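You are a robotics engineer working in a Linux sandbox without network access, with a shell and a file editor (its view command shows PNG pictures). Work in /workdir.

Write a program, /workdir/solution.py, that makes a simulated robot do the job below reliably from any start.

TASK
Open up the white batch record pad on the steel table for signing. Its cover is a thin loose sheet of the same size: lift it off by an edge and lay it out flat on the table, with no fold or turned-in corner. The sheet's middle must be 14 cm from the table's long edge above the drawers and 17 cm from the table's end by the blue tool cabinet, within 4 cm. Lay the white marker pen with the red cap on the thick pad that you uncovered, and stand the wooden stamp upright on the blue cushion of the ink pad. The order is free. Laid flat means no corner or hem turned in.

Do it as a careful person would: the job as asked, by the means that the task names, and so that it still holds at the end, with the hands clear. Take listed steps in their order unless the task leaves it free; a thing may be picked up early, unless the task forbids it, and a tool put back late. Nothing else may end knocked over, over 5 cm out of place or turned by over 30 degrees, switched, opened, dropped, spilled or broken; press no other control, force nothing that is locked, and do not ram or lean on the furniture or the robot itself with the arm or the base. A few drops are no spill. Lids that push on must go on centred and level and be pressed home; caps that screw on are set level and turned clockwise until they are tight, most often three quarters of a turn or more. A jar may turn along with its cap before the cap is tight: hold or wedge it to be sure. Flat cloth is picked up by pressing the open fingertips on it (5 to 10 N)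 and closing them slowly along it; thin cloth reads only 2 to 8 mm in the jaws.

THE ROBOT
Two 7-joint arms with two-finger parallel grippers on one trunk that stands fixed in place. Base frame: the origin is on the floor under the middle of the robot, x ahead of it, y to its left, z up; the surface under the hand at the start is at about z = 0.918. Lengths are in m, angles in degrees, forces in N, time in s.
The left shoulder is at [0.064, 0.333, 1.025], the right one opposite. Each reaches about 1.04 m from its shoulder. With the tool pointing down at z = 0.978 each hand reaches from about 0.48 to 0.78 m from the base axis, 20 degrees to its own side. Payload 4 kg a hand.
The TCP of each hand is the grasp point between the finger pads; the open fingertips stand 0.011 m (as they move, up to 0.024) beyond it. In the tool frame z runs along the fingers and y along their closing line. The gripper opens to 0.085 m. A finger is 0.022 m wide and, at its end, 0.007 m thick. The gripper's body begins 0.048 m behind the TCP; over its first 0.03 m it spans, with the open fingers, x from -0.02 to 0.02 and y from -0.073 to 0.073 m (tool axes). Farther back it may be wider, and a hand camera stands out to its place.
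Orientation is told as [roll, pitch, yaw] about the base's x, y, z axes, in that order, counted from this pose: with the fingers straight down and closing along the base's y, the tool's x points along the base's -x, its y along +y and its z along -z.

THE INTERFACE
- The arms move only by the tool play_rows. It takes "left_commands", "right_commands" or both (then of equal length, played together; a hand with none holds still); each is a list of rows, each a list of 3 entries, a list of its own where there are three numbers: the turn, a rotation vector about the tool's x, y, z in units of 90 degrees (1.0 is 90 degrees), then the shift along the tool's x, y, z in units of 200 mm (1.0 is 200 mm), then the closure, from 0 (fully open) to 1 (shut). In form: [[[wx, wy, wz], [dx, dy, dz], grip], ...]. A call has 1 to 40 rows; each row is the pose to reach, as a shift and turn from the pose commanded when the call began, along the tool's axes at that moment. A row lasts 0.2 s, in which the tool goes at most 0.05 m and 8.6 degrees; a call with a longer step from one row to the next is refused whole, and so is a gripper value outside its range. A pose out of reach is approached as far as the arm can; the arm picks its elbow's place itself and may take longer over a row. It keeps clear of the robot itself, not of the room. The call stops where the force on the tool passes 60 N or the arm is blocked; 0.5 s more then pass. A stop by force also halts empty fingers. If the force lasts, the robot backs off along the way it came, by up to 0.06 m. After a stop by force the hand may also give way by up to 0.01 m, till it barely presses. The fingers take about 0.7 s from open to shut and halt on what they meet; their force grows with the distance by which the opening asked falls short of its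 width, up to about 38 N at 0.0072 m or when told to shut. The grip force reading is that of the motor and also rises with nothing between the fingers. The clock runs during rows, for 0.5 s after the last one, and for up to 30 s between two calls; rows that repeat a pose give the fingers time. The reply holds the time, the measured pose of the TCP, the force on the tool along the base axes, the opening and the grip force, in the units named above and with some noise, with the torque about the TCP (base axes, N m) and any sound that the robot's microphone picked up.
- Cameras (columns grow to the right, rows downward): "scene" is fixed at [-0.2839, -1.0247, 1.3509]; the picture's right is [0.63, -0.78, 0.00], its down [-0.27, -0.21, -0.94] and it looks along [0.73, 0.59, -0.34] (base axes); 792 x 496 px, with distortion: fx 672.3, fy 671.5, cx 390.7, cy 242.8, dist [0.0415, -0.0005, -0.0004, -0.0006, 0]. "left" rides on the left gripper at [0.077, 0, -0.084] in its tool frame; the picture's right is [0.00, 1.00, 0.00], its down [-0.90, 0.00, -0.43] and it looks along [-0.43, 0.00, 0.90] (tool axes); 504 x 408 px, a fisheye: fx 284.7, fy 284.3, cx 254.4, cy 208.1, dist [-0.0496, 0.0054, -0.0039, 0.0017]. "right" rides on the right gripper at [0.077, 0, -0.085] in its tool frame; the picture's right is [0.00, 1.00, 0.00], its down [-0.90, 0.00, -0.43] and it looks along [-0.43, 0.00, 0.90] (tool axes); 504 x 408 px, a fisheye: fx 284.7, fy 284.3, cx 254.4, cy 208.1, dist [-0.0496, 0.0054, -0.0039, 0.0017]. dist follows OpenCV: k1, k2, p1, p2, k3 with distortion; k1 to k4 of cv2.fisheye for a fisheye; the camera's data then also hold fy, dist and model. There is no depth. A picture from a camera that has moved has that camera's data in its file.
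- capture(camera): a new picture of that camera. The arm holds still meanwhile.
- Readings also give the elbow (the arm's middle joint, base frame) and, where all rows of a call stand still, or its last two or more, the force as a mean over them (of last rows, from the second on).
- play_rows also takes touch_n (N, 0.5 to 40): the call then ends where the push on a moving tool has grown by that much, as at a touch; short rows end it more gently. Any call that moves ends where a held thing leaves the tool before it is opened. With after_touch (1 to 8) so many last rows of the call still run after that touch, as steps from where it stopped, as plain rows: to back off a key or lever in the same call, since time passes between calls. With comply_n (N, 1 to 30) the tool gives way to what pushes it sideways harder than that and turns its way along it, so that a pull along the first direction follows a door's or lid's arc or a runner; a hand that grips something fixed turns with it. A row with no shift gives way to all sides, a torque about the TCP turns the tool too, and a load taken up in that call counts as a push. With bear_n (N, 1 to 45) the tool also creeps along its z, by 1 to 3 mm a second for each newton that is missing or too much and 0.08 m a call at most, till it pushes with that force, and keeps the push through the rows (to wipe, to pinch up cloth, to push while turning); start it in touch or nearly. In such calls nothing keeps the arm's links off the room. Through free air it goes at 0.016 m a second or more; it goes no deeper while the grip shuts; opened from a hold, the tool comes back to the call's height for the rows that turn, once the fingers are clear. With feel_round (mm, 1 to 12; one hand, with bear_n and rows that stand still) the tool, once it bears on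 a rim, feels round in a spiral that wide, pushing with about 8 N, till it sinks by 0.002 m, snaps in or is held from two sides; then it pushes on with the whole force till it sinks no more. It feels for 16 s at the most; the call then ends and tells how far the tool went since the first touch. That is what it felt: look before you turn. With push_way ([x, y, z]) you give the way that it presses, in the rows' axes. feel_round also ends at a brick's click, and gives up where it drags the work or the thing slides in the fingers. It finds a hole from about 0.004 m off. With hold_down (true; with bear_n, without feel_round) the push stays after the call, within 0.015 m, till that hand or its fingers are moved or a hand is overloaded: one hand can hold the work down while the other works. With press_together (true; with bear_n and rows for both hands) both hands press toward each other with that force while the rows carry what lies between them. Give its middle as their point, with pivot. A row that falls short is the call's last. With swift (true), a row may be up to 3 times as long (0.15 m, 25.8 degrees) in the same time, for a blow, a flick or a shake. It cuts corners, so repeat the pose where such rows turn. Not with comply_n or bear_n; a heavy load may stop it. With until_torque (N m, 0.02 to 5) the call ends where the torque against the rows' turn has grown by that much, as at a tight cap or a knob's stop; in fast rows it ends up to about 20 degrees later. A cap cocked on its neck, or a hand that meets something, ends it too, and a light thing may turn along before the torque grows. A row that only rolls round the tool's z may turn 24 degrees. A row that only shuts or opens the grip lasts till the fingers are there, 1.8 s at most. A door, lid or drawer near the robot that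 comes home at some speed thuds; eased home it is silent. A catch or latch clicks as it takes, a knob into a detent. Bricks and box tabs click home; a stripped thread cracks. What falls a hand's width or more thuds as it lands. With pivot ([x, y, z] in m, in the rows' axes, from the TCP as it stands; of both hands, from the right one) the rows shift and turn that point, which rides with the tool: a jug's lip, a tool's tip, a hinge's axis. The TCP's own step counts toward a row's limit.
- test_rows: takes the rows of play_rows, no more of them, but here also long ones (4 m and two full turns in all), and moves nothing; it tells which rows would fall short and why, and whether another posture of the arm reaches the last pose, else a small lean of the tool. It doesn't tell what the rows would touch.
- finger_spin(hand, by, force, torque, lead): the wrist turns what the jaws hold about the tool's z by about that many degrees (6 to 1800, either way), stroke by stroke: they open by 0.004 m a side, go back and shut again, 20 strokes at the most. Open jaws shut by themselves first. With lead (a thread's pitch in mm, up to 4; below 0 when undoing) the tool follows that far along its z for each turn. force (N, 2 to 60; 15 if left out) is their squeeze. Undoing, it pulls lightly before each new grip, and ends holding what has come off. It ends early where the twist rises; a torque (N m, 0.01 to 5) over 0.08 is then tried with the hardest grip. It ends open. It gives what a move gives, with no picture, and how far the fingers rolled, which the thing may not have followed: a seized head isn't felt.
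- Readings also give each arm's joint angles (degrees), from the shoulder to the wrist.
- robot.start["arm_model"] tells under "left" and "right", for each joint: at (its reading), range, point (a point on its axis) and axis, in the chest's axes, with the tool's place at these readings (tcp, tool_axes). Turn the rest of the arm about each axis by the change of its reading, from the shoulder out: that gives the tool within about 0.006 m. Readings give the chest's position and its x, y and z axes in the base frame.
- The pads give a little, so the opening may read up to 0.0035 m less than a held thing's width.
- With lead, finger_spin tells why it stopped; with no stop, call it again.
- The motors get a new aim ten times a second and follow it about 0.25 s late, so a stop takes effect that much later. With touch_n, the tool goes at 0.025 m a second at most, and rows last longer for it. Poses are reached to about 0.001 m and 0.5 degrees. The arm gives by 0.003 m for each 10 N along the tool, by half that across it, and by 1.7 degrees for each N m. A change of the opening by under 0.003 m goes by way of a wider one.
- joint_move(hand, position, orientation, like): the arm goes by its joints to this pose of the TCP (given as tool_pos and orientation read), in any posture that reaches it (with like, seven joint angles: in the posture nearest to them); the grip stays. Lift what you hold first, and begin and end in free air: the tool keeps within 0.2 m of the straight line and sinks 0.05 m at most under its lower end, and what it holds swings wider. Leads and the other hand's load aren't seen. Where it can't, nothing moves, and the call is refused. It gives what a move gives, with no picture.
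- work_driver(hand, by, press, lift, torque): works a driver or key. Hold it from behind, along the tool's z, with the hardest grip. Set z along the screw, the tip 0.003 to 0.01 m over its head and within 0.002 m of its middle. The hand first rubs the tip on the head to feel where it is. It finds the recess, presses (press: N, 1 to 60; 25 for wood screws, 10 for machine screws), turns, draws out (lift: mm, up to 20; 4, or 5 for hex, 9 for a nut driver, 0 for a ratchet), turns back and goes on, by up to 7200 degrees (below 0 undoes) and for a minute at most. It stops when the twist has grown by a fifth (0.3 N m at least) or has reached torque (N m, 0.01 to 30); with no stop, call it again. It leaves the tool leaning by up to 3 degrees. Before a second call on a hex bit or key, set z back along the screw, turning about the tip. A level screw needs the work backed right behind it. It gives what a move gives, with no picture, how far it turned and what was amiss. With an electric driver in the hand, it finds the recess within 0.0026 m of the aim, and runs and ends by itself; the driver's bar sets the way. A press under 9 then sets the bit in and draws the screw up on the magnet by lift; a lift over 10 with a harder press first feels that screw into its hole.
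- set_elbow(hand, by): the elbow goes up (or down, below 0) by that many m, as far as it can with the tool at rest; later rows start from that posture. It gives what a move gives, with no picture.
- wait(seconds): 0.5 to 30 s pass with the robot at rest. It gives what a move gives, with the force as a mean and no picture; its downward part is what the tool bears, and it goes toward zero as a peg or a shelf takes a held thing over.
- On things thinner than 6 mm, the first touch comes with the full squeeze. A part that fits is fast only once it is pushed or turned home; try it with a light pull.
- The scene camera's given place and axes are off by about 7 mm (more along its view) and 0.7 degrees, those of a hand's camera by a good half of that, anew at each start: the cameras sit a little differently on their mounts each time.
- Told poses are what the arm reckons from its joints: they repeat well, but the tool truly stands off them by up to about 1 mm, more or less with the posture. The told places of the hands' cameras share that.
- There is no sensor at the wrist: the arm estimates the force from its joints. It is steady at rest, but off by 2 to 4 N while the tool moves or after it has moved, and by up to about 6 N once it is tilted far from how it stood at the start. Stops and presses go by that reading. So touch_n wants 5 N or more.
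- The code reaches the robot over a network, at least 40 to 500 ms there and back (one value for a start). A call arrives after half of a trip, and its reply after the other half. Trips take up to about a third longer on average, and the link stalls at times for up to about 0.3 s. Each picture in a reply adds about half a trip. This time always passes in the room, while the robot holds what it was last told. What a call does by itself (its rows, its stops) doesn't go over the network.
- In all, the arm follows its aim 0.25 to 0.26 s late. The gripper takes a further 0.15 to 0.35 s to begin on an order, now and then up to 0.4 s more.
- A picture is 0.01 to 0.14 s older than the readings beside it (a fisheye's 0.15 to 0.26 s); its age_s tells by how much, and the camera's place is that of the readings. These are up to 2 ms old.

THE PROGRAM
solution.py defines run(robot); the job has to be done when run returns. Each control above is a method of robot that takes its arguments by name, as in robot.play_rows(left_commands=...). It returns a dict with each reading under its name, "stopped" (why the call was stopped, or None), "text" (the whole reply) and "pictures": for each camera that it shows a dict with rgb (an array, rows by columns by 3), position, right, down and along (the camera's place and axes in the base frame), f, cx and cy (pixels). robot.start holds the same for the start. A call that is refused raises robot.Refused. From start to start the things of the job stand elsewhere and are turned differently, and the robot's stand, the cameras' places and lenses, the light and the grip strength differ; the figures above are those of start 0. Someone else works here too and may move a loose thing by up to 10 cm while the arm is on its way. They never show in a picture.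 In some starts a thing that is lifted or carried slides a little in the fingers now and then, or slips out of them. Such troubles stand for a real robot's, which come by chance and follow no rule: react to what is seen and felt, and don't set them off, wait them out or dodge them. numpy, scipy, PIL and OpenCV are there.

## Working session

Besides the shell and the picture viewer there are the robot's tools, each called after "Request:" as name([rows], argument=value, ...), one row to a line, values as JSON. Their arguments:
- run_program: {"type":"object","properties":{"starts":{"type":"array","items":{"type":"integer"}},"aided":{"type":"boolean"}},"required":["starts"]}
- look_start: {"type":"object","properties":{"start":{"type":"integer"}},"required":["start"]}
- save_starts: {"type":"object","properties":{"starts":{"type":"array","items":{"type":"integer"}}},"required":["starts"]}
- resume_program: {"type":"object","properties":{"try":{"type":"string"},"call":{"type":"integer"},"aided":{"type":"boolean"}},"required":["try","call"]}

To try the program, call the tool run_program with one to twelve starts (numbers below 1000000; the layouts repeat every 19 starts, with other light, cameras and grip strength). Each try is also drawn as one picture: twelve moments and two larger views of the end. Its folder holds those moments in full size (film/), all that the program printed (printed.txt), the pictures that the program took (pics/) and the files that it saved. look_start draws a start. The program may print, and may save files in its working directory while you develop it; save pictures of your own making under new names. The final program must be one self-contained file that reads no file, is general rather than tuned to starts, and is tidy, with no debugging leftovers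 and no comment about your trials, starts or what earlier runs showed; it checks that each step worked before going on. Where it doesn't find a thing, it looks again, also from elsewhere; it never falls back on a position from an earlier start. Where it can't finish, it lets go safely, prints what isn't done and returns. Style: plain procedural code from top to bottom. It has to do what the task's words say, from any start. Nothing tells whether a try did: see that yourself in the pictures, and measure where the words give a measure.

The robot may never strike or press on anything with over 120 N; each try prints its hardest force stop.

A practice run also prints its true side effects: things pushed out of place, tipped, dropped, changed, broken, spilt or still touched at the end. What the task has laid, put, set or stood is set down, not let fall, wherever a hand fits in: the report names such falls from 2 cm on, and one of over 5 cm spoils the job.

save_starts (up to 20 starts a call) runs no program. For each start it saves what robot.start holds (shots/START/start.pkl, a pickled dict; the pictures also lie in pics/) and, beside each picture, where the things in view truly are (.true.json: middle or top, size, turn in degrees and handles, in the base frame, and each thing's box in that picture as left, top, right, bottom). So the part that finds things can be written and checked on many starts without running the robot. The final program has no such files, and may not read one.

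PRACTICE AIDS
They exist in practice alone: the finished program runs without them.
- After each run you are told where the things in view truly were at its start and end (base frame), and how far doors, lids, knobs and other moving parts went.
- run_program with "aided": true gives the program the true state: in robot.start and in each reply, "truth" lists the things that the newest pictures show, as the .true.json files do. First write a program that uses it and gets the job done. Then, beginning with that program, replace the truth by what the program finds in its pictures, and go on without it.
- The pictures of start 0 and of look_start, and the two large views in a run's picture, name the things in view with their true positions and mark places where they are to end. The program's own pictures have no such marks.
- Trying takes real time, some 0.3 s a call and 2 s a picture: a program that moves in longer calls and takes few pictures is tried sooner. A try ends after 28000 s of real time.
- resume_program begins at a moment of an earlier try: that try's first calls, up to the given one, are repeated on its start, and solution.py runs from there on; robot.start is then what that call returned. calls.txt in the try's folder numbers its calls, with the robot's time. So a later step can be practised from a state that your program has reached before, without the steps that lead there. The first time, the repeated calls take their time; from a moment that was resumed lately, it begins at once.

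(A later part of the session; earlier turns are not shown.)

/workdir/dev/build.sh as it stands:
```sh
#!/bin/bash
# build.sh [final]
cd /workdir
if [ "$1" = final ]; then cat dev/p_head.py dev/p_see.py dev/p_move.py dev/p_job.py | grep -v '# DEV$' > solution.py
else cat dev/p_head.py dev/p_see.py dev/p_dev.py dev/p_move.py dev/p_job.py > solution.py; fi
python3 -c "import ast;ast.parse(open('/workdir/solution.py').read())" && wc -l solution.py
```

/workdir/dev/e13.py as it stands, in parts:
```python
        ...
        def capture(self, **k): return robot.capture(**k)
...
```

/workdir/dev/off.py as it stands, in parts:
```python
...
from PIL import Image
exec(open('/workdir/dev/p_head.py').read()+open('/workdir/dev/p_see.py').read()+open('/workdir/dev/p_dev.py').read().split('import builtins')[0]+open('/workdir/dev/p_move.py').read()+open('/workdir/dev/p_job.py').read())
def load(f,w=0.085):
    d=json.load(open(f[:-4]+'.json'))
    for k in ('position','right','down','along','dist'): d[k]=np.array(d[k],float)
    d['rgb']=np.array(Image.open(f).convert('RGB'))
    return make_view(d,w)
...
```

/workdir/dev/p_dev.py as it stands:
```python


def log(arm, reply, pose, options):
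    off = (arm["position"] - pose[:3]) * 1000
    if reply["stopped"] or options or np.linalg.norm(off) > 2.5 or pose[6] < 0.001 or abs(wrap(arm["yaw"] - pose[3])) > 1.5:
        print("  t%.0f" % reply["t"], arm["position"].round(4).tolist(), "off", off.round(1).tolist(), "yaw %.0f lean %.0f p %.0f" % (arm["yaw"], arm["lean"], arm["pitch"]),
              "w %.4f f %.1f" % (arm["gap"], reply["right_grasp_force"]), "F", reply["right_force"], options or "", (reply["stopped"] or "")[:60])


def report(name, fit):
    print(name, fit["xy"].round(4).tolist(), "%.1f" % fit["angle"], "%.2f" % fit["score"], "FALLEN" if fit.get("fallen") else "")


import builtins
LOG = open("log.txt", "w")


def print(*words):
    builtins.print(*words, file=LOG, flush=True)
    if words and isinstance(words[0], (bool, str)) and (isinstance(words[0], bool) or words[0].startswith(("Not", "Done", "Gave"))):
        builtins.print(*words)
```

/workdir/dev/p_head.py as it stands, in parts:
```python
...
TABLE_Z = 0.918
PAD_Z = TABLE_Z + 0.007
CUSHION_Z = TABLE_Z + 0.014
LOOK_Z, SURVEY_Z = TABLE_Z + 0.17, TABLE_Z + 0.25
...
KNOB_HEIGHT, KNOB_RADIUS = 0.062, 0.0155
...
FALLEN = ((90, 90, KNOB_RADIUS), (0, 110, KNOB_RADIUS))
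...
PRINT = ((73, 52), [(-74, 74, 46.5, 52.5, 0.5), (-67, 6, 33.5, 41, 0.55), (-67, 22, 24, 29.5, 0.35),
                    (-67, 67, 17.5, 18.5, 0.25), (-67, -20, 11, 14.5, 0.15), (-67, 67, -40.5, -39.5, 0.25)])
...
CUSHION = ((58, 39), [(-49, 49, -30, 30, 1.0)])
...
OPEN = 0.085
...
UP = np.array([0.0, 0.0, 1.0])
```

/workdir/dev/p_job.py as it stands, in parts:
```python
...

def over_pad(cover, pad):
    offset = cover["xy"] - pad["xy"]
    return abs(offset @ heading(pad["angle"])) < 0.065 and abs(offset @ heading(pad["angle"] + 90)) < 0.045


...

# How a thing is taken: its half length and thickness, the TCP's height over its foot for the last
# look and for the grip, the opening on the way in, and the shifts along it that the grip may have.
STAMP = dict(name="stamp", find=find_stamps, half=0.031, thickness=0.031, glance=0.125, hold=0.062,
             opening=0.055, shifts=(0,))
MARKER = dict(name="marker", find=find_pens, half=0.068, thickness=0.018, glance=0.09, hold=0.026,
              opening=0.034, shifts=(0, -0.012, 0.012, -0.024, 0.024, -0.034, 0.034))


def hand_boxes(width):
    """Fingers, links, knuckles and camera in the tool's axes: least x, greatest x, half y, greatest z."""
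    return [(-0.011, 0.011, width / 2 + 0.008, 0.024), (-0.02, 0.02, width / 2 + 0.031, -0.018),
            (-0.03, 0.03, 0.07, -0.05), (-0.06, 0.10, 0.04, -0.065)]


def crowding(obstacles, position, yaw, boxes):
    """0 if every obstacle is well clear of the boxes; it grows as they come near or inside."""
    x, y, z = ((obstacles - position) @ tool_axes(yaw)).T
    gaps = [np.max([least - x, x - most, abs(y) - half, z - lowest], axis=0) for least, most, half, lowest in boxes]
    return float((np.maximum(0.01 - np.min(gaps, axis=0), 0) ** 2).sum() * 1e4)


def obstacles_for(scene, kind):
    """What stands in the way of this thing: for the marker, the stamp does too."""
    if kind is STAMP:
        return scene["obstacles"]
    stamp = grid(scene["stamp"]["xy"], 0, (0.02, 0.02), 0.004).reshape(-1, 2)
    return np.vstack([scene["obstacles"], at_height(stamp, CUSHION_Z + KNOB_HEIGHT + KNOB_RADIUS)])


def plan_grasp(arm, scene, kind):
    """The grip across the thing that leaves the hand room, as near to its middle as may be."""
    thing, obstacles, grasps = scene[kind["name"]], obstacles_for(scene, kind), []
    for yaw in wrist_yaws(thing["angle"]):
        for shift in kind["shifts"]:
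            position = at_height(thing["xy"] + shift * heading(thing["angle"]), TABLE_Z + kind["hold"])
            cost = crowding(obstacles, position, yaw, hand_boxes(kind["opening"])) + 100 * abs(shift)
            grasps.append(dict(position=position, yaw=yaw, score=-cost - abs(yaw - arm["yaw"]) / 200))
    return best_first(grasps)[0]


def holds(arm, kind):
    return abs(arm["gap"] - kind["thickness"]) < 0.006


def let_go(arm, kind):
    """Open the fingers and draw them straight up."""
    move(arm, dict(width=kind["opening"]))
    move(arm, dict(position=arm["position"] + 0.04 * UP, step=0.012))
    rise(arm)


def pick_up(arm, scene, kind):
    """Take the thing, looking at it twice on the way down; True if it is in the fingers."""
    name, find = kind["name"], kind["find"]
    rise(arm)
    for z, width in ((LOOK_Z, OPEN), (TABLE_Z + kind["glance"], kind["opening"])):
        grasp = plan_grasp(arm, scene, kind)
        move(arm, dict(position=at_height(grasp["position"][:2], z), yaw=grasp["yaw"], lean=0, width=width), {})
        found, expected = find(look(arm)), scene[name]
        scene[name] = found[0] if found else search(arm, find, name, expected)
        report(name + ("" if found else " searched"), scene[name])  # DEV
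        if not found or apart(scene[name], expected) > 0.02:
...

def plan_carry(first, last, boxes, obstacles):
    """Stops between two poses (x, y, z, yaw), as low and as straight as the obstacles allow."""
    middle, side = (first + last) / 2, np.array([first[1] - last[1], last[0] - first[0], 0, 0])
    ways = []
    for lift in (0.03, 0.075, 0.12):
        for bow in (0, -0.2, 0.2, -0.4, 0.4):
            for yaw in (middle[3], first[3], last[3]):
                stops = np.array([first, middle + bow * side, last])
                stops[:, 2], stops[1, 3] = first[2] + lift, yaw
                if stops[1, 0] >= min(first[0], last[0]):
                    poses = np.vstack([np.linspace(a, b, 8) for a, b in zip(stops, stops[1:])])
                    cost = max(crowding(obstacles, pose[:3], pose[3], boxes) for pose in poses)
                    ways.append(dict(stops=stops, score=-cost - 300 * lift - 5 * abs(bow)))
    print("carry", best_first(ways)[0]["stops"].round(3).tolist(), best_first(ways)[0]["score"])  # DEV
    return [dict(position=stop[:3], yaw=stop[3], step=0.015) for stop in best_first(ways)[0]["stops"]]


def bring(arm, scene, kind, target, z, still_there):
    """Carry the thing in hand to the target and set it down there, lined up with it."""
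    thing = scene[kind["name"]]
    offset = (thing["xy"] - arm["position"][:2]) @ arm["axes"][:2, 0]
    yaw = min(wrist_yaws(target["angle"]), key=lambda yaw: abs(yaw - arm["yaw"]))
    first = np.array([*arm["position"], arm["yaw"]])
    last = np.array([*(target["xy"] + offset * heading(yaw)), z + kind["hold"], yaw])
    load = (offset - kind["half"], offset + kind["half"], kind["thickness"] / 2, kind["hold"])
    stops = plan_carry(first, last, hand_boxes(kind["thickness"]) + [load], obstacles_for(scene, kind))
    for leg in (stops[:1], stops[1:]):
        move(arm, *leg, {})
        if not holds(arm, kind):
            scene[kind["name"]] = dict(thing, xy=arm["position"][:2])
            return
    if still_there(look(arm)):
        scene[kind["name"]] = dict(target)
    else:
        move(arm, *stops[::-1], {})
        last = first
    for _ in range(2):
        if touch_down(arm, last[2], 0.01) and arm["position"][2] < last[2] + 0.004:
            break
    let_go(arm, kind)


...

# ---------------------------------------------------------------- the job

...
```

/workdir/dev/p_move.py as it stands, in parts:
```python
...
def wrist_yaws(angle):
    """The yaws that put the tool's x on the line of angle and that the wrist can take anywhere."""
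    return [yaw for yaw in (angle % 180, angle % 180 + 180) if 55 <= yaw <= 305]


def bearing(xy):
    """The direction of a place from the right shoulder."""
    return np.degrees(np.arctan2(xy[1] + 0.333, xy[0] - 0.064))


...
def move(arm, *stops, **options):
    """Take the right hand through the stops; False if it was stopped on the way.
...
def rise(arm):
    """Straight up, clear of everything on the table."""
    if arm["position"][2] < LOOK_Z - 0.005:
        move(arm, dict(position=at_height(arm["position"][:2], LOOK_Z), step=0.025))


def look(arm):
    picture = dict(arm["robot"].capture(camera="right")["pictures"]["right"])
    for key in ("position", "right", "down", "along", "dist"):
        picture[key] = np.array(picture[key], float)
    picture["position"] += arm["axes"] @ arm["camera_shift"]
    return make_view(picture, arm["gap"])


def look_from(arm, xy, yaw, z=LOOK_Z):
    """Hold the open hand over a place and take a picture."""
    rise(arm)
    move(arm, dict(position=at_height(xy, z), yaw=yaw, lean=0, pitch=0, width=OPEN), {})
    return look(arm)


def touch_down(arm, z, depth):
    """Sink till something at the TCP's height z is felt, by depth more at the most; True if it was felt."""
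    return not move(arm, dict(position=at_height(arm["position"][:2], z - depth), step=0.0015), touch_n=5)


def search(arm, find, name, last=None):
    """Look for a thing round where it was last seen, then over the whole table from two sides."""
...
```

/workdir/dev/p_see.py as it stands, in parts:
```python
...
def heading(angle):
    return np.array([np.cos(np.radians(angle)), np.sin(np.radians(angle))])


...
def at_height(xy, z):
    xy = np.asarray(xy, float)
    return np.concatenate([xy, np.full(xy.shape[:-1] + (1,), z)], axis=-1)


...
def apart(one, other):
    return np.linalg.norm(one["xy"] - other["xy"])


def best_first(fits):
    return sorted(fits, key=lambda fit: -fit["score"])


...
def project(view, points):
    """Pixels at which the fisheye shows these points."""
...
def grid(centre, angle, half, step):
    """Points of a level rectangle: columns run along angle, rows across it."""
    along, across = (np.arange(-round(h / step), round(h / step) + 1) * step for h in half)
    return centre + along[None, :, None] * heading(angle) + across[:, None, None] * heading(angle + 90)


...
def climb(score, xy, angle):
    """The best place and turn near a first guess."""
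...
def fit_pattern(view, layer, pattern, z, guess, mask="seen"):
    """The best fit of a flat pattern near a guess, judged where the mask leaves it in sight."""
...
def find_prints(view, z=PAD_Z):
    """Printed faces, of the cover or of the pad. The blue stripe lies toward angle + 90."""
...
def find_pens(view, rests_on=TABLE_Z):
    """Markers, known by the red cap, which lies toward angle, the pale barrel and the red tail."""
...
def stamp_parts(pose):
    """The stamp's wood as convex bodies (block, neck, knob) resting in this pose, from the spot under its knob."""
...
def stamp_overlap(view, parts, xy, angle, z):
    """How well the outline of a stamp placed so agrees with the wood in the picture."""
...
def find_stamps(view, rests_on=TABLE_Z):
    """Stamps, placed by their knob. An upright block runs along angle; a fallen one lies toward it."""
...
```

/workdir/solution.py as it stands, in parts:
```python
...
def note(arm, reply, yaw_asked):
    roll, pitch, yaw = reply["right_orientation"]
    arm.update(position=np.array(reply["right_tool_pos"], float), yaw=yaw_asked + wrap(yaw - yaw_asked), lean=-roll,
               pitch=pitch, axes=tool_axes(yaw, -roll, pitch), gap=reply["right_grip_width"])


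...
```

Request:
resume_program(try="026_start18", call=71, aided=true)

```text
start 18: the program ran to its end; ended at 387 s after 117 calls; force stops 0; side effects: none; picture: runs/030_start18/film.png
truly, at the start (base frame, m): batch record sheet middle [0.37, -0.58, 0.925], its own corners [[0.318, -0.506, 0.925], [0.318, -0.654, 0.925], [0.423, -0.654, 0.925], [0.423, -0.506, 0.925]], 100% lying open; steel table top [0.47, -0.07, 0.918], turned 0.0 degrees; marker pen middle [0.275, -0.414, 0.927], turned -127.0 degrees; batch record pad middle [0.37, -0.58, 0.921], turned 90.0 degrees; rubber stamp middle [0.6, -0.324, 0.957], turned -147.0 degrees; ink pad top [0.321, -0.268, 0.932], turned -22.0 degrees; gold cap middle [0.571, 0.03, 1.007], turned -75.0 degrees; gold cap middle [0.56, -0.09, 1.007], turned -103.0 degrees; reject bottle middle [0.571, 0.03, 0.964], turned -75.0 degrees; start button middle [0.557, -0.465, 0.982], slid to -0.0 (shut 0.0, open 0.004); sample bottle middle [0.56, -0.09, 0.964], turned -103.0 degrees; gold cap middle [0.659, -0.021, 1.007], turned -75.0 degrees; gold cap middle [0.58, 0.159, 1.007], turned -99.0 degrees; ink pad middle [0.335, -0.234, 0.926], turned -22.0 degrees; stop button middle [0.557, -0.53, 0.982], slid to -0.0 (shut 0.0, open 0.004); gold cap middle [0.671, 0.109, 1.007], turned -108.0 degrees
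truly, at the end (base frame, m): batch record sheet middle [0.37, -0.796, 0.919], its own corners [[0.318, -0.722, 0.919], [0.318, -0.87, 0.922], [0.423, -0.87, 0.918], [0.423, -0.722, 0.918]], 100% lying open; steel table top [0.47, -0.07, 0.918], turned 0.0 degrees; marker pen middle [0.275, -0.414, 0.927], turned -127.0 degrees; batch record pad middle [0.37, -0.58, 0.921], turned 90.0 degrees; rubber stamp middle [0.428, -0.419, 0.957], turned -156.0 degrees; ink pad top [0.321, -0.268, 0.932], turned -22.0 degrees; start button middle [0.557, -0.465, 0.982], slid to -0.0 (shut 0.0, open 0.004); stop button middle [0.557, -0.53, 0.982], slid to -0.0 (shut 0.0, open 0.004); jog button middle [0.557, -0.595, 0.982], slid to -0.0 (shut 0.0, open 0.004); speed dial middle [0.645, -0.475, 0.986], turned to 45.0 degrees (shut 0.0, open 90.0); ink pad middle [0.335, -0.234, 0.926], turned -22.0 degrees; direction switch middle [0.645, -0.565, 0.986], turned to 0.0 degrees (shut 0.0, open 90.0); counter reset button middle [0.557, -0.66, 0.982], slid to -0.0 (shut 0.0, open 0.004); gold cap middle [0.562, 0.271, 1.007], turned -114.0 degrees; gold cap middle [0.546, 0.421, 1.011], turned -89.0 degrees; right table drawer middle [0.382, -0.5, 0.761], slid to 0.0 (shut 0.0, open 0.3)
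truly, parts that move: start button slides from 0 (shut) to 4 (open) mm: -0 at the start, -0 to -0 on the way, -0 at the end; stop button slides from 0 (shut) to 4 (open) mm: -0 at the start, -0 to -0 on the way, -0 at the end; speed dial turns from 0 (shut) to 90 (open) degrees: 45 at the start, 45 to 45 on the way, 45 at the end; direction switch turns from 0 (shut) to 90 (open) degrees: 0 at the start, 0 to 0 on the way, 0 at the end; stop gate turns from 0 (shut) to 90 (open) degrees: 0 at the start, 0 to 0 on the way, 0 at the end; jog button slides from 0 (shut) to 4 (open) mm: -0 at the start, -0 to -0 on the way, -0 at the end; right table drawer slides from 0 (shut) to 300 (open) mm: 0 at the start, 0 to 0 on the way, 0 at the end; counter reset button slides from 0 (shut) to 4 (open) mm: -0 at the start, -0 to -0 on the way, -0 at the end
0 True True 0.0312 0.0312 0.0312 [  1.   1. -23.] 0
1 True True 0.0312 0.0312 0.0312 [ -1.  -0. -23.] 0
2 True True 0.0312 0.0312 0.0312 [ -0.   0. -24.] 0
3 True False 0.0312 0.0312 0.0 [-29. -22. -53.] 0
4 True True 0.0312 0.0312 0.0312 [ -0.   0. -24.] 0
5 True True 0.0312 0.0312 0.0312 [  0.   0. -23.] 0
6 True False 0.0312 0.0312 0.0 [ 52.  24. -53.] 0
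7 True True 0.0312 0.0312 0.0312 [  0.   1. -23.] 0
8 True True 0.0312 0.0312 0.0312 [  0.  -0. -23.] 0
9 True True 0.0312 0.0312 0.0312 [  0.  -0. -23.] 0
10 True True 0.0312 0.0312 0.0312 [  1.  -1. -22.] 3
11 True True 0.0312 0.0312 0.0304 [ -1.   0. -22.] 2
```

```bash
cd /workdir
python3 - <<'E'
import json,glob
for s in range(19):
    fs=sorted(glob.glob(f'/workdir/shots/{s}/pics/*.true.json'))
    T={}
    for f in fs:
        d=json.load(open(f))
        d=d if isinstance(d,list) else d.get('things',d)
        for t in d: T.setdefault(t['name'],t)
    def g(n):
        t=T.get(n)
        return None if t is None else ([round(v,2) for v in (t.get('centre') or t.get('top'))[:2]], t.get('yaw'))
    print(s, 'table',g('steel table'),'cush',g('ink pad_top') or g('ink pad'),'stamp',g('rubber stamp'),'pen',g('marker pen'),'btn',g('start button'))
E
```

```text
0 table ([0.47, -0.07], 0.0) cush ([0.41, -0.28], 14.0) stamp ([0.54, -0.2], -113.0) pen ([0.32, -0.45], -155.0) btn ([0.56, -0.47], None)
1 table ([0.52, -0.07], 0.0) cush ([0.4, -0.22], -89.0) stamp ([0.34, -0.33], 102.0) pen ([0.55, -0.37], -150.0) btn ([0.61, -0.47], None)
2 table ([0.47, -0.12], 0.0) cush ([0.32, -0.38], -89.0) stamp ([0.5, -0.27], -138.0) pen ([0.3, -0.51], -15.0) btn None
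3 table ([0.52, -0.07], 0.0) cush ([0.34, -0.23], -67.0) stamp ([0.47, -0.38], 43.0) pen ([0.49, -0.46], -174.0) btn None
4 table ([0.52, -0.07], 0.0) cush ([0.45, -0.25], -11.0) stamp ([0.7, -0.29], -163.0) pen ([0.32, -0.43], -79.0) btn ([0.61, -0.47], None)
5 table ([0.47, -0.07], 0.0) cush ([0.34, -0.09], -167.0) stamp ([0.67, -0.24], 131.0) pen ([0.53, -0.31], -104.0) btn ([0.56, -0.47], None)
6 table ([0.52, -0.07], 0.0) cush ([0.35, -0.04], -155.0) stamp ([0.59, -0.17], -13.0) pen ([0.33, -0.36], 71.0) btn None
7 table ([0.47, -0.07], 0.0) cush ([0.28, -0.22], -16.0) stamp ([0.41, -0.12], -29.0) pen ([0.44, -0.31], 132.0) btn ([0.56, -0.47], None)
8 table ([0.52, -0.07], 0.0) cush ([0.43, -0.03], -154.0) stamp ([0.48, -0.24], -74.0) pen ([0.57, -0.38], -144.0) btn ([0.61, -0.47], None)
9 table ([0.52, -0.07], 0.0) cush ([0.43, -0.13], -78.0) stamp ([0.65, -0.35], 46.0) pen ([0.37, -0.35], 89.0) btn ([0.61, -0.47], None)
10 table ([0.52, -0.02], 0.0) cush ([0.48, -0.14], -6.0) stamp ([0.38, -0.28], -153.0) pen ([0.32, -0.35], 86.0) btn ([0.61, -0.41], None)
11 table ([0.52, -0.02], 0.0) cush ([0.51, -0.21], 48.0) stamp ([0.66, -0.31], -108.0) pen ([0.44, -0.34], -154.0) btn ([0.61, -0.41], None)
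12 table ([0.47, -0.07], 0.0) cush ([0.34, -0.04], 83.0) stamp ([0.35, -0.33], 34.0) pen ([0.43, -0.36], -85.0) btn ([0.56, -0.47], None)
13 table ([0.52, -0.12], 0.0) cush ([0.38, -0.18], -113.0) stamp ([0.63, -0.34], 4.0) pen ([0.37, -0.45], 136.0) btn ([0.61, -0.52], None)
14 table ([0.57, -0.07], 0.0) cush ([0.44, -0.27], 43.0) stamp ([0.48, -0.46], -43.0) pen ([0.63, -0.25], -6.0) btn ([0.66, -0.47], None)
15 table ([0.52, -0.07], 0.0) cush ([0.47, -0.11], -32.0) stamp ([0.63, -0.18], 132.0) pen ([0.37, -0.43], -153.0) btn None
16 table ([0.47, -0.07], 0.0) cush ([0.39, -0.16], 48.0) stamp ([0.66, -0.36], 60.0) pen ([0.35, -0.4], -58.0) btn ([0.56, -0.47], None)
17 table ([0.47, -0.07], 0.0) cush ([0.39, -0.14], 81.0) stamp ([0.59, -0.19], 115.0) pen ([0.47, -0.4], 59.0) btn None
18 table ([0.47, -0.07], 0.0) cush ([0.32, -0.27], -22.0) stamp ([0.6, -0.32], -147.0) pen ([0.28, -0.41], -127.0) btn ([0.56, -0.47], None)
```

```bash
cd /workdir; cp dev/p_job.py dev/p_job_026.py; python3 - <<'E'
import re
p='/workdir/dev/p_job.py'
s=open(p).read()

s=s.replace('''def over_pad(cover, pad):
    offset = cover["xy"] - pad["xy"]
    return abs(offset @ heading(pad["angle"])) < 0.065 and abs(offset @ heading(pad["angle"] + 90)) < 0.045
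''','''def over_pad(cover, pad):
    return inside(cover, pad, (0.065, 0.045))
''')

a=s.index('# How a thing is taken:')
b=s.index('def hand_boxes')
s=s[:a]+'''# How a thing is taken: its half length and thickness, the TCP's height over its foot for the last
# look and for the grip, the opening on the way in, and the shifts along it that the grip may have.
STAMP = dict(name="stamp", find=find_stamps, half=0.031, thickness=0.031, glance=0.125, hold=0.062,
             opening=0.055, shifts=(0,))
FALLEN_STAMP = dict(STAMP, half=0.065, glance=0.11, hold=0.027, opening=0.048)
MARKER = dict(name="marker", find=find_pens, half=0.068, thickness=0.018, glance=0.09, hold=0.026,
              opening=0.034, shifts=(0, -0.012, 0.012, -0.024, 0.024, -0.034, 0.034))


'''+s[b:]

a=s.index('def obstacles_for')
b=s.index('def plan_carry')
s=s[:a]+'''def obstacles_for(scene, kind):
    """What stands in the way of this thing: for the marker, the stamp does too."""
    if kind is not MARKER:
        return scene["obstacles"]
    stamp = grid(scene["stamp"]["xy"], 0, (0.02, 0.02), 0.004).reshape(-1, 2)
    return np.vstack([scene["obstacles"], at_height(stamp, CUSHION_Z + KNOB_HEIGHT + KNOB_RADIUS)])


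def ground(scene, thing):
    """The height of what the thing rests on."""
    if inside(thing, scene["cushion"], (0.055, 0.036)):
        return CUSHION_Z
    return PAD_Z if over_pad(thing, scene["pad"]) else TABLE_Z


def plan_grasp(arm, scene, kind):
    """The grip across the thing that leaves the hand room, as near to its middle as may be."""
    thing, obstacles, grasps = scene[kind["name"]], obstacles_for(scene, kind), []
    yaws = wrist_yaws(thing["angle"])
    if kind is FALLEN_STAMP:  # its sole must point away from the camera
        yaws = [bearing(thing["xy"]) + np.clip((thing["angle"] - bearing(thing["xy"])) % 360, 20, 340)]
    for yaw in yaws:
        for shift in kind["shifts"]:
            position = at_height(thing["xy"] + shift * heading(thing["angle"]), ground(scene, thing) + kind["hold"])
            cost = crowding(obstacles, position, yaw, hand_boxes(kind["opening"])) + 100 * abs(shift)
            grasps.append(dict(position=position, yaw=yaw, score=-cost - abs(yaw - arm["yaw"]) / 200))
    return best_first(grasps)[0]


def let_go(arm, kind):
    """Open the fingers and draw them straight up."""
    move(arm, dict(width=kind["opening"]))
    move(arm, dict(position=arm["position"] + 0.04 * UP, step=0.012))
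    rise(arm)


def pick_up(arm, scene, kind):
    """Take the thing, looking at it twice on the way down; True if it is in the fingers."""
    name, rests_on = kind["name"], ground(scene, scene[kind["name"]])

    def find(view):
        return kind["find"](view, rests_on)
    rise(arm)
    for z, width in ((LOOK_Z, OPEN), (rests_on + kind["glance"], kind["opening"])):
        grasp = plan_grasp(arm, scene, kind)
        move(arm, dict(position=at_height(grasp["position"][:2], z), yaw=grasp["yaw"], width=width), {})
        found, expected = find(look(arm)), scene[name]
        thing = scene[name] = found[0] if found else search(arm, find, name, expected)
        report(name + ("" if found else " searched"), scene[name])  # DEV
        if not found or apart(thing, expected) > 0.02 or thing.get("fallen", False) != (kind is FALLEN_STAMP):
            return False
    grasp = plan_grasp(arm, scene, kind)
    print("grasp", grasp)  # DEV
    if abs(grasp["yaw"] - arm["yaw"]) > 15:
        return False
    move(arm, dict(position=grasp["position"] + 0.045 * UP, yaw=grasp["yaw"], rows=2))
    if not move(arm, dict(position=grasp["position"], step=0.004), touch_n=6):
        move(arm, dict(position=arm["position"] + 0.002 * UP))
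    if np.linalg.norm(arm["position"] - grasp["position"]) < 0.022:
        move(arm, dict(width=0), {})
        if abs(arm["gap"] - kind["thickness"]) < 0.005:
            return True
    let_go(arm, kind)
    return False


def set_down(arm, kind, z):
    """Lower what is in hand till it bears, with the TCP at about z, and let go; True if it was held till then."""
    for _ in range(2):
        if touch_down(arm, z, 0.01) and arm["position"][2] < z + 0.004:
            break
    held = arm["gap"] > kind["thickness"] / 2
    let_go(arm, kind)
    return held


'''+s[b:]

a=s.index('def bring(')
b=s.index('# ---------------------------------------------------------------- the job')
s=s[:a]+'''def carry(arm, scene, kind, xy, yaw):
    """Lift the thing in hand and take its middle over this place. Gives the stops, or None if it slipped."""
    name, gap = kind["name"], arm["gap"]
    offset = (scene[name]["xy"] - arm["position"][:2]) @ arm["axes"][:2, 0]
    first = np.array([*arm["position"], arm["yaw"]])
    last = np.array([*(xy + offset * heading(yaw)), first[2], yaw])
    load = (offset - kind["half"], offset + kind["half"], kind["thickness"] / 2, kind["hold"])
    stops = plan_carry(first, last, hand_boxes(kind["thickness"]) + [load], obstacles_for(scene, kind))
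    for leg in (stops[:1], stops[1:]):
        if not move(arm, *leg, {}) or arm["gap"] < gap - 0.0015:
            scene[name] = dict(scene[name], xy=arm["position"][:2])
            if arm["gap"] > 0.003:
                set_down(arm, kind, ground(scene, scene[name]) + kind["hold"])
            return None
    return stops


def bring(arm, scene, kind, target, z, still_there):
    """Carry the thing in hand to the target and set it down lined up with it; or back, if the target is gone."""
    grip_z = arm["position"][2]
    yaw = min(wrist_yaws(target["angle"]), key=lambda yaw: abs(yaw - arm["yaw"]))
    stops = carry(arm, scene, kind, target["xy"], yaw)
    if stops and still_there(look(arm)):
        scene[kind["name"]] = dict(target, placed=set_down(arm, kind, z + kind["hold"]))
    elif stops:
        move(arm, *stops[::-1], {})
        set_down(arm, kind, grip_z)


def right_stamp(arm, scene):
    """Swing the fallen stamp in hand upright over the cushion and leave it standing there."""
    yaw, pitch = 265, 78
    if carry(arm, scene, FALLEN_STAMP, scene["cushion"]["xy"] - 0.008 * heading(yaw), yaw):
        move(arm, dict(position=at_height(arm["position"][:2], CUSHION_Z + 0.085), step=0.015), dict(pitch=pitch), {})
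        set_down(arm, STAMP, CUSHION_Z + 0.07)
        scene["stamp"] = dict(scene["cushion"])


def stand_stamp(arm, scene):
    """Get the stamp to stand on the cushion; True once it has been set down and is seen there."""
    def check_cushion(view):
        fit = fit_pattern(view, "blue", CUSHION, CUSHION_Z, scene["cushion"], "bare")
        report("cushion", fit)  # DEV
        return fit if fit["score"] > 0.75 and apart(fit, scene["cushion"]) < 0.012 else None
    for _ in range(14):
        view = look_from(arm, scene["cushion"]["xy"], wrist_yaws(scene["cushion"]["angle"])[0])
        cushion = scene["cushion"] = check_cushion(view) or search(arm, find_cushions, "ink pad", scene["cushion"])
        for stamp in find_stamps(view, CUSHION_Z):
            report("stamp", stamp)  # DEV
            if apart(stamp, cushion) < 0.012 and not stamp["fallen"] and scene["stamp"].get("placed"):
                return True
        if scene["stamp"].get("fallen"):
            if pick_up(arm, scene, FALLEN_STAMP):
                right_stamp(arm, scene)
        elif pick_up(arm, scene, STAMP):
            bring(arm, scene, STAMP, cushion, CUSHION_Z, check_cushion)
    return False


def lay_marker(arm, scene):
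    """Get the marker to lie on the open pad; True once it has been set down and is seen there."""
    def check_pad(view):
        fit = fit_pattern(view, "ink", PRINT, PAD_Z, scene["pad"], "bare")
        report("pad", fit)  # DEV
        return fit if fit["score"] > 0.72 and apart(fit, scene["pad"]) < 0.015 else None

    def find_pads(view):
        return [fit for fit in find_prints(view) if apart(fit, scene["cover"]) > 0.05]
    for _ in range(14):
        view = look_from(arm, scene["pad"]["xy"], 90)
        pad = scene["pad"] = check_pad(view) or search(arm, find_pads, "pad", scene["pad"])
        for marker in find_pens(view, PAD_Z):
            report("marker", marker)  # DEV
            if apart(marker, pad) < 0.025 and scene["marker"].get("placed"):
                return True
        if pick_up(arm, scene, MARKER):
            bring(arm, scene, MARKER, pad, PAD_Z, check_pad)
    return False


'''+s[b:]
open(p,'w').write(s)

p='/workdir/dev/p_head.py'
s=open(p).read()
if 'def inside' not in s+open('/workdir/dev/p_see.py').read():
    for q in ('/workdir/dev/p_head.py','/workdir/dev/p_see.py'):
        t=open(q).read()
        if 'def best_first' in t:
            t=t.replace('def best_first','''def inside(thing, area, half):
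    """Whether the thing's middle is in the rectangle of these half sides that lies as the area does."""
    return all(abs((thing["xy"] - area["xy"]) @ heading(area["angle"] + turn)) < side
               for turn, side in zip((0, 90), half))


def best_first''')
            open(q,'w').write(t)
E
dev/build.sh; cat dev/off.py
```

```text
879 solution.py
import json,glob,sys,time,pickle
from PIL import Image
exec(open('/workdir/dev/p_head.py').read()+open('/workdir/dev/p_see.py').read()+open('/workdir/dev/p_dev.py').read().split('import builtins')[0]+open('/workdir/dev/p_move.py').read()+open('/workdir/dev/p_job.py').read())
def load(f,w=0.085):
    d=json.load(open(f[:-4]+'.json'))
    for k in ('position','right','down','along','dist'): d[k]=np.array(d[k],float)
    d['rgb']=np.array(Image.open(f).convert('RGB'))
    return make_view(d,w)
def pics(run): return sorted(glob.glob(f'/workdir/runs/{run}/pics/*_right.png'),key=lambda f:int(f.split('/')[-1].split('_')[0]))
def cloud_pic(run):
    V=[load(f) for f in pics(run)[1:14]]
    sh=[l for l in open(f"/workdir/runs/{run}/log.txt") if l.startswith("calib")][-1].split("]")[0].split("[")[1].split()[2:]
    for v in V: v["position"]+=tool_axes(90)@np.array(sh,float)
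    t0=time.time(); C=find_obstacles(V); print(run,len(C),time.time()-t0)
    G=grid(np.array([0.5,-0.33]),0,(0.33,0.48),0.0015)
    acc=0;n=1e-6
    for v in V[::2]:
        v['r']=v['rgb']; s=sample(v,'seen',G,TABLE_Z)[...,None]/(1e-4+np.linalg.norm(G-v['position'][:2],axis=2)[...,None]**2)**3
        acc=acc+sample(v,'r',G,TABLE_Z)*s; n=n+s
    im=np.ascontiguousarray((acc/n)[...,::-1].astype(np.uint8))
    for p in C:
        c=((p[:2]-G[0,0])/0.0015).round().astype(int)
        col=cv2.applyColorMap(np.uint8([[min(255,(p[2]-TABLE_Z)/0.12*255)]]),cv2.COLORMAP_JET)[0,0].tolist()
        cv2.circle(im,tuple(c.tolist()),1,col,-1)
    return im[::-1]
if __name__=='__main__':
    cv2.imwrite('/workdir/dev/m.png',np.hstack([cloud_pic(r) for r in sys.argv[1:]]))
```

```bash
cd /workdir; cat > dev/e18.py <<'E'

def run(robot):
    say = builtins.print
    arm = dict(robot=robot, width=OPEN, camera_shift=np.zeros(3))
    note(arm, robot.start, 200)
    def truth(name="rubber stamp"):
        r = robot.capture(camera="right")
        t = [t for t in r["truth"] if t["name"] == name]
        return t[0] if t else None
    box = at_height(grid(np.array([0.62, -0.6]), 0, (0.105, 0.17), 0.01).reshape(-1, 2), TABLE_Z + 0.055)
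    scene = dict(obstacles=box, cushion=dict(xy=np.array([0.321, -0.268]), angle=-22), pad=dict(xy=np.array([0.37, -0.58]), angle=90))
    rise(arm)
    for across, spot, turn in CASES:
        t = truth()
        xy = np.array(t["centre"][:2]); yaw = min(wrist_yaws(t["yaw"] + across), key=lambda y: abs(y - 220))
        z = t["centre"][2] + 0.023
        move(arm, dict(position=at_height(xy, LOOK_Z), yaw=yaw, width=0.055), dict(position=at_height(xy, z), step=0.015), {})
        move(arm, dict(width=0), {})
        move(arm, dict(position=at_height(xy, 1.02), step=0.015), dict(position=at_height([0.44, -0.3], 1.02), yaw=265, step=0.02), dict(pitch=65), dict(position=at_height([0.44, -0.3], 0.985)), {})
        touch_down(arm, 0.96, 0)
        let_go(arm, STAMP)
        look_from(arm, [0.44, -0.28], 90)
        t = truth(); say("laid", t["centre"], t["tilt"], t["handles"])
        if turn is not None:
            k = np.array(t["handles"][0][:2])
            move(arm, dict(position=at_height(k, LOOK_Z), width=0.05), dict(position=at_height(k, TABLE_Z + 0.027), step=0.015), {})
            move(arm, dict(width=0), {})
            move(arm, dict(position=at_height(k, TABLE_Z + 0.05), step=0.015), dict(position=at_height(spot, TABLE_Z + 0.05), yaw=turn, step=0.02), dict(position=at_height(spot, TABLE_Z + 0.028), step=0.008), {})
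            let_go(arm, STAMP)
            t = truth(); say("turned", t and (t["centre"], t["tilt"], t["handles"]))
        scene["stamp"] = dict(xy=arm["position"][:2].copy(), angle=0)
        done = stand_stamp(arm, scene)
        t = truth(); say(done, t["centre"], t["tilt"], t["yaw"])
E
dev/build.sh; (echo "CASES = [(0, None, None), (90, None, None), (90, (0.52, -0.3), 190)]"; cat dev/e18.py) >> solution.py
```

```text
879 solution.py
```

Request:
resume_program(try="026_start18", call=71, aided=true)

```text
start 18: the program ran to its end; ended at 664 s after 263 calls; force stops 0; side effects: stamp tipped; picture: runs/031_start18/film.png
truly, at the start (base frame, m): batch record sheet middle [0.37, -0.58, 0.925], its own corners [[0.318, -0.506, 0.925], [0.318, -0.654, 0.925], [0.423, -0.654, 0.925], [0.423, -0.506, 0.925]], 100% lying open; steel table top [0.47, -0.07, 0.918], turned 0.0 degrees; marker pen middle [0.275, -0.414, 0.927], turned -127.0 degrees; batch record pad middle [0.37, -0.58, 0.921], turned 90.0 degrees; rubber stamp middle [0.6, -0.324, 0.957], turned -147.0 degrees; ink pad top [0.321, -0.268, 0.932], turned -22.0 degrees; gold cap middle [0.571, 0.03, 1.007], turned -75.0 degrees; gold cap middle [0.56, -0.09, 1.007], turned -103.0 degrees; reject bottle middle [0.571, 0.03, 0.964], turned -75.0 degrees; start button middle [0.557, -0.465, 0.982], slid to -0.0 (shut 0.0, open 0.004); sample bottle middle [0.56, -0.09, 0.964], turned -103.0 degrees; gold cap middle [0.659, -0.021, 1.007], turned -75.0 degrees; gold cap middle [0.58, 0.159, 1.007], turned -99.0 degrees; ink pad middle [0.335, -0.234, 0.926], turned -22.0 degrees; stop button middle [0.557, -0.53, 0.982], slid to -0.0 (shut 0.0, open 0.004); gold cap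 middle [0.671, 0.109, 1.007], turned -108.0 degrees
truly, at the end (base frame, m): batch record sheet middle [0.37, -0.796, 0.919], its own corners [[0.318, -0.722, 0.919], [0.318, -0.87, 0.922], [0.423, -0.87, 0.918], [0.423, -0.722, 0.918]], 100% lying open; steel table top [0.47, -0.07, 0.918], turned 0.0 degrees; marker pen middle [0.275, -0.414, 0.927], turned -127.0 degrees; batch record pad middle [0.37, -0.58, 0.921], turned 90.0 degrees; rubber stamp middle [0.495, -0.299, 0.934], turned -96.0 degrees; ink pad top [0.321, -0.268, 0.932], turned -22.0 degrees; start button middle [0.557, -0.465, 0.982], slid to -0.0 (shut 0.0, open 0.004); gold cap middle [0.56, -0.09, 1.007], turned -103.0 degrees; speed dial middle [0.645, -0.475, 0.986], turned to 45.0 degrees (shut 0.0, open 90.0); stop button middle [0.557, -0.53, 0.982], slid to -0.0 (shut 0.0, open 0.004); sample bottle middle [0.56, -0.09, 0.964], turned -103.0 degrees; gold cap middle [0.562, 0.271, 1.007], turned -114.0 degrees; ink pad middle [0.335, -0.234, 0.926], turned -22.0 degrees; gold cap middle [0.546, 0.421, 1.011], turned -89.0 degrees; gold cap middle [0.58, 0.159, 1.007], turned -99.0 degrees; direction switch middle [0.645, -0.565, 0.986], turned to 0.0 degrees (shut 0.0, open 90.0)
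truly, parts that move: start button slides from 0 (shut) to 4 (open) mm: -0 at the start, -0 to -0 on the way, -0 at the end; stop button slides from 0 (shut) to 4 (open) mm: -0 at the start, -0 to -0 on the way, -0 at the end; speed dial turns from 0 (shut) to 90 (open) degrees: 45 at the start, 45 to 45 on the way, 45 at the end; direction switch turns from 0 (shut) to 90 (open) degrees: 0 at the start, 0 to 0 on the way, 0 at the end; stop gate turns from 0 (shut) to 90 (open) degrees: 0 at the start, 0 to 0 on the way, 0 at the end; jog button slides from 0 (shut) to 4 (open) mm: -0 at the start, -0 to -0 on the way, -0 at the end; right table drawer slides from 0 (shut) to 300 (open) mm: 0 at the start, 0 to 0 on the way, 0 at the end
laid [0.501, -0.296, 0.957] 0 [[0.501, -0.296, 0.979]]
True [0.322, -0.268, 0.971] 0 163.0
laid [0.441, -0.286, 0.934] 89 [[0.44, -0.308, 0.934]]
False [0.441, -0.286, 0.934] 89 176.0
laid [0.447, -0.242, 0.934] 89 [[0.445, -0.264, 0.934]]
turned ([0.495, -0.299, 0.934], 89, [[0.517, -0.301, 0.934]])
False [0.495, -0.299, 0.934] 89 -96.0
```

```bash
cd /workdir; cut -c1-150 runs/031_start18/log.txt | sed -n 1,75p; ls runs/031_start18/pics | grep png | tr '\n' ' '
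```

```text
  t149 [0.6002, -0.3243, 0.9798] off [-0.6, 0.2, -0.6] yaw 213 lean -0 p 0 w 0.0312 f 35.4 F [-0.7, -0.5, 2.5]  
  t152 [0.4387, -0.301, 1.0197] off [-1.3, -1.0, 34.7] yaw 266 lean -0 p 9 w 0.0000 f 28.0 F [0.9, -1.9, 1.0]  stopped in row 15 (right hand): the hel
  t161 [0.4387, -0.3002, 0.9602] off [0.0, 0.8, 0.2] yaw 266 lean -0 p 9 w 0.0000 f 27.7 F [-1.3, -0.7, 2.8] {'touch_n': 5} 
cushion [0.3206, -0.2692] -21.6 0.96 
stamp [0.5002, -0.2973] 63.3 0.97 
cushion [0.3201, -0.2688] -21.7 0.95 
stamp [0.5001, -0.2979] 63.2 0.98 
stamp [0.4999, -0.2979] 62.8 0.98 
grasp {'position': array([ 0.49986702, -0.29794057,  0.98      ]), 'yaw': np.float64(242.83298739866385), 'score': np.float64(-0.002835063006680798)}
  t193 [0.5002, -0.2981, 0.9802] off [0.3, -0.2, 0.2] yaw 242 lean 0 p 0 w 0.0552 f 0.1 F [-0.2, -1.5, 1.6] {'touch_n': 6} 
  t195 [0.5003, -0.2981, 0.9806] off [0.1, 0.0, 0.4] yaw 242 lean -0 p 0 w 0.0312 f 34.9 F [0.0, -1.2, 1.6]  
carry [[0.5, -0.298, 1.011, 242.4], [0.41, -0.283, 1.011, 200.343], [0.32, -0.269, 1.011, 158.286]] -9.0
  t196 [0.5005, -0.2979, 1.0102] off [0.2, 0.2, -0.4] yaw 242 lean -0 p 0 w 0.0312 f 34.6 F [-0.2, 0.9, 0.8]  
  t200 [0.3194, -0.2689, 1.0104] off [-0.7, -0.0, -0.2] yaw 159 lean -0 p 0 w 0.0308 f 34.6 F [0.9, -0.9, 0.8]  
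cushion [0.3206, -0.2693] -21.9 0.97 
  t204 [0.3196, -0.2691, 0.9948] off [0.2, -0.2, 10.8] yaw 159 lean -0 p 0 w 0.0308 f 34.9 F [0.6, -2.1, 0.9] {'touch_n': 5} stopped in row 13 (right 
cushion [0.3207, -0.2695] -21.7 0.96 
stamp [0.3192, -0.2696] -15.7 0.96 
  t219 [0.3224, -0.2683, 0.9935] off [-0.1, 0.0, 0.2] yaw 253 lean 0 p 0 w 0.0312 f 34.9 F [-0.4, -1.0, 2.0]  
  t224 [0.4405, -0.3001, 0.9855] off [0.5, -0.1, 0.5] yaw 266 lean -1 p 65 w 0.0312 f 35.4 F [-3.8, -1.7, -2.2]  
  t229 [0.4398, -0.2999, 0.9598] off [-0.7, 0.2, -0.2] yaw 266 lean -1 p 65 w 0.0312 f 34.9 F [-1.3, -1.4, 0.3] {'touch_n': 5} 
cushion [0.3199, -0.2689] -21.8 0.96 
stamp searched [0.4376, -0.308] 85.0 0.76 FALLEN
cushion [0.3205, -0.2693] -21.7 0.96 
stamp searched [0.4374, -0.31] 85.2 0.74 FALLEN
cushion [0.3203, -0.269] -21.7 0.95 
stamp searched [0.437, -0.3099] 84.5 0.73 FALLEN
cushion [0.32, -0.2688] -21.9 0.95 
stamp searched [0.4373, -0.3097] 85.9 0.74 FALLEN
cushion [0.3199, -0.2687] -21.8 0.95 
stamp searched [0.4373, -0.3089] 85.2 0.74 FALLEN
cushion [0.3203, -0.2691] -21.9 0.95 
stamp searched [0.4374, -0.3102] 86.0 0.74 FALLEN
cushion [0.3202, -0.2689] -21.8 0.95 
stamp searched [0.4365, -0.3099] 83.9 0.74 FALLEN
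cushion [0.3201, -0.2688] -21.8 0.95 
stamp searched [0.4375, -0.3093] 85.9 0.74 FALLEN
cushion [0.3203, -0.2689] -21.8 0.96 
stamp searched [0.4373, -0.3098] 85.1 0.74 FALLEN
cushion [0.3201, -0.269] -21.8 0.95 
stamp searched [0.4372, -0.3102] 85.5 0.74 FALLEN
cushion [0.3204, -0.2693] -21.8 0.95 
stamp searched [0.4375, -0.3104] 86.1 0.73 FALLEN
cushion [0.3202, -0.2689] -21.8 0.95 
stamp searched [0.4369, -0.3106] 84.5 0.74 FALLEN
cushion [0.3199, -0.2691] -21.8 0.95 
stamp searched [0.4372, -0.31] 84.6 0.74 FALLEN
cushion [0.3201, -0.2691] -21.9 0.95 
stamp searched [0.4373, -0.3101] 84.9 0.73 FALLEN
  t403 [0.4412, -0.2861, 0.9568] off [0.0, 0.2, 0.2] yaw 266 lean 0 p -0 w 0.0244 f 34.7 F [0.8, -1.7, 2.1]  
  t407 [0.4399, -0.2998, 1.0198] off [-0.1, 0.2, 34.8] yaw 266 lean -0 p 58 w 0.0244 f 34.5 F [-1.4, -1.4, -0.4]  
  t416 [0.4393, -0.2985, 0.9637] off [-0.6, 1.3, 3.7] yaw 266 lean -0 p 58 w 0.0244 f 34.6 F [-1.3, -1.1, -0.1] {'touch_n': 5} stopped in row 40 (righ
  t421 [0.4398, -0.2974, 1.0779] off [0.8, 2.0, -10.1] yaw 266 lean -0 p 57 w 0.0552 f 0.1 F [-2.2, -1.0, -0.7]  
  t436 [0.4442, -0.2655, 0.9448] off [0.1, 0.1, 0.4] yaw 90 lean 0 p -0 w 0.0312 f 35.2 F [0.8, -1.8, 1.2]  
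  t441 [0.5223, -0.2996, 0.9589] off [2.3, 0.4, 12.9] yaw 190 lean 0 p -0 w 0.0293 f 34.9 F [-0.9, 0.3, 25.3]  
  t445 [0.5202, -0.2992, 0.9859] off [-2.3, 0.5, -13.5] yaw 190 lean 0 p -0 w 0.0548 f 0.1 F [1.1, -0.9, 0.3]  
cushion [0.3201, -0.2689] -21.9 0.96 
stamp searched [0.5171, -0.303] 173.3 0.71 FALLEN
cushion [0.3204, -0.269] -21.8 0.95 
stamp searched [0.5172, -0.3026] 174.7 0.73 FALLEN
cushion [0.3203, -0.269] -21.8 0.96 
stamp searched [0.5172, -0.3031] 173.4 0.73 FALLEN
cushion [0.3201, -0.2686] -21.9 0.95 
stamp searched [0.5161, -0.3024] 174.7 0.72 FALLEN
cushion [0.3201, -0.2687] -21.7 0.96 
stamp searched [0.5171, -0.3032] 173.1 0.73 FALLEN
cushion [0.3199, -0.2689] -21.8 0.96 
stamp searched [0.5172, -0.3031] 173.2 0.72 FALLEN
cushion [0.3205, -0.2691] -21.7 0.95 
stamp searched [0.5173, -0.3033] 172.7 0.72 FALLEN
cushion [0.3202, -0.2689] -21.8 0.96 
stamp searched [0.5177, -0.3033] 173.3 0.72 FALLEN
cushion [0.3198, -0.2687] -21.8 0.96 
stamp searched [0.5172, -0.3031] 173.3 0.73 FALLEN
cushion [0.3202, -0.2692] -21.7 0.96 
090_right.png 092_right.png 104_right.png 105_right.png 107_right.png 109_right.png 112_right.png 114_right.png 116_right.png 123_right.png 130_right.png 131_right.png 132_right.png 143_right.png 144_right.png 147_right.png 149_right.png 151_right.png 154_right.png 156_right.png 158_right.png 160_right.png 163_right.png 165_right.png 167_right.png 169_right.png 171_right.png 174_right.png 176_right.png 178_right.png 180_right.png 182_right.png 185_right.png 187_right.png 189_right.png 191_right.png 193_right.png 196_right.png 198_right.png 200_right.png 202_right.png 204_right.png 207_right.png 209_right.png 211_right.png 213_right.png 215_right.png 217_right.png 220_right.png 222_right.png 224_right.png 226_right.png 228_right.png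 230_right.png 233_right.png 235_right.png 237_right.png 238_right.png 239_right.png 251_right.png 252_right.png 259_right.png 261_right.png 264_right.png 266_right.png 268_right.png 270_right.png 272_right.png 274_right.png 277_right.png 279_right.png 281_right.png 283_right.png 285_right.png 287_right.png 289_right.png 292_right.png 294_right.png 296_right.png 298_right.png 300_right.png 302_right.png 304_right.png 307_right.png 309_right.png 311_right.png 313_right.png 315_right.png 317_right.png 319_right.png 321_right.png 324_right.png 326_right.png 328_right.png 330_right.png 332_right.png 334_right.png 336_right.png 339_right.png 341_right.png 343_right.png 345_right.png 347_right.png 349_right.png 351_right.png 353_right.png 355_right.png 358_right.png 360_right.png 362_right.png 364_right.png 366_right.png 368_right.png 370_right.png 372_right.png 374_right.png 377_right.png 379_right.png 380_right.png 
```

```bash
cd /workdir; cat > dev/t11.py <<'E'
exec(open('/workdir/dev/off.py').read().split("if __name__")[0])
out=[]
for n,knob,ang in ((154,(0.44,-0.308),86),(156,(0.44,-0.308),86),(158,(0.44,-0.308),86),(160,(0.44,-0.308),86),(264,(0.517,-0.301),174),(266,(0.517,-0.301),174),(268,(0.517,-0.301),174),(270,(0.517,-0.301),174)):
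    v=load(f'/workdir/runs/031_start18/pics/{n}_right.png')
    im=np.ascontiguousarray(v['rgb'][...,::-1]).copy()
    w=(np.dstack([v['wood']]*3)*255).astype(np.uint8)
    parts=stamp_parts(FALLEN[0])
    fit=climb(lambda xy,a: stamp_overlap(v,parts,xy,a,TABLE_Z),np.array(knob),ang)
    print(n,fit,find_stamps(v))
    turn=Rotation.from_euler('z',fit['angle'],degrees=True).as_matrix()
    c=project(v,at_height(np.array(knob)+0.025*heading(ang),TABLE_Z+0.015)).round().astype(int)
    S=3
    ims=[]
    for src in (im,w):
        big=cv2.warpAffine(src,np.float32([[S,0,-S*(c[0]-55)+1],[0,S,-S*(c[1]-55)+1]]),(110*S,110*S))
        for p in parts:
            o=(project(v,p@turn.T+at_height(fit['xy'],TABLE_Z))-(c-55))*S+1
            cv2.polylines(big,[cv2.convexHull(o.round().astype(np.int32))],True,(0,255,0),1)
        ims.append(big)
    out.append(np.vstack(ims))
cv2.imwrite('/workdir/dev/m.png',np.vstack([np.hstack(out[:4]),np.hstack(out[4:])]))
E
python3 dev/t11.py
```

```text
154 {'xy': array([ 0.43908024, -0.30888204]), 'angle': np.float64(86.33227879507285), 'score': np.float64(0.6235600113868713)} []
156 {'xy': array([ 0.43710042, -0.30690709]), 'angle': np.float64(84.25372003639472), 'score': np.float64(0.658859133720398)} []
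158 {'xy': array([ 0.43708397, -0.30770861]), 'angle': np.float64(83.82459761862998), 'score': np.float64(0.6658704280853271)} [{'xy': array([ 0.43744377, -0.30999623]), 'angle': np.float64(85.18591435918876), 'score': np.float64(0.7382649183273315), 'fallen': True}]
160 {'xy': array([ 0.43910451, -0.30848168]), 'angle': np.float64(86.58789769267548), 'score': np.float64(0.6259961128234863)} []
264 {'xy': array([ 0.51501229, -0.30244055]), 'angle': np.float64(174.04035426615576), 'score': np.float64(0.6496769189834595)} []
266 {'xy': array([ 0.51558337, -0.30118051]), 'angle': np.float64(175.1136333779665), 'score': np.float64(0.6244333386421204)} []
268 {'xy': array([ 0.51473159, -0.30304508]), 'angle': np.float64(173.677045360973), 'score': np.float64(0.5989938378334045)} [{'xy': array([ 0.51706481, -0.30298198]), 'angle': np.float64(173.26035912541244), 'score': np.float64(0.7131749391555786), 'fallen': True}]
270 {'xy': array([ 0.52825697, -0.29024554]), 'angle': np.float64(150.7417643398723), 'score': np.float64(0.019431551918387413)} []
```

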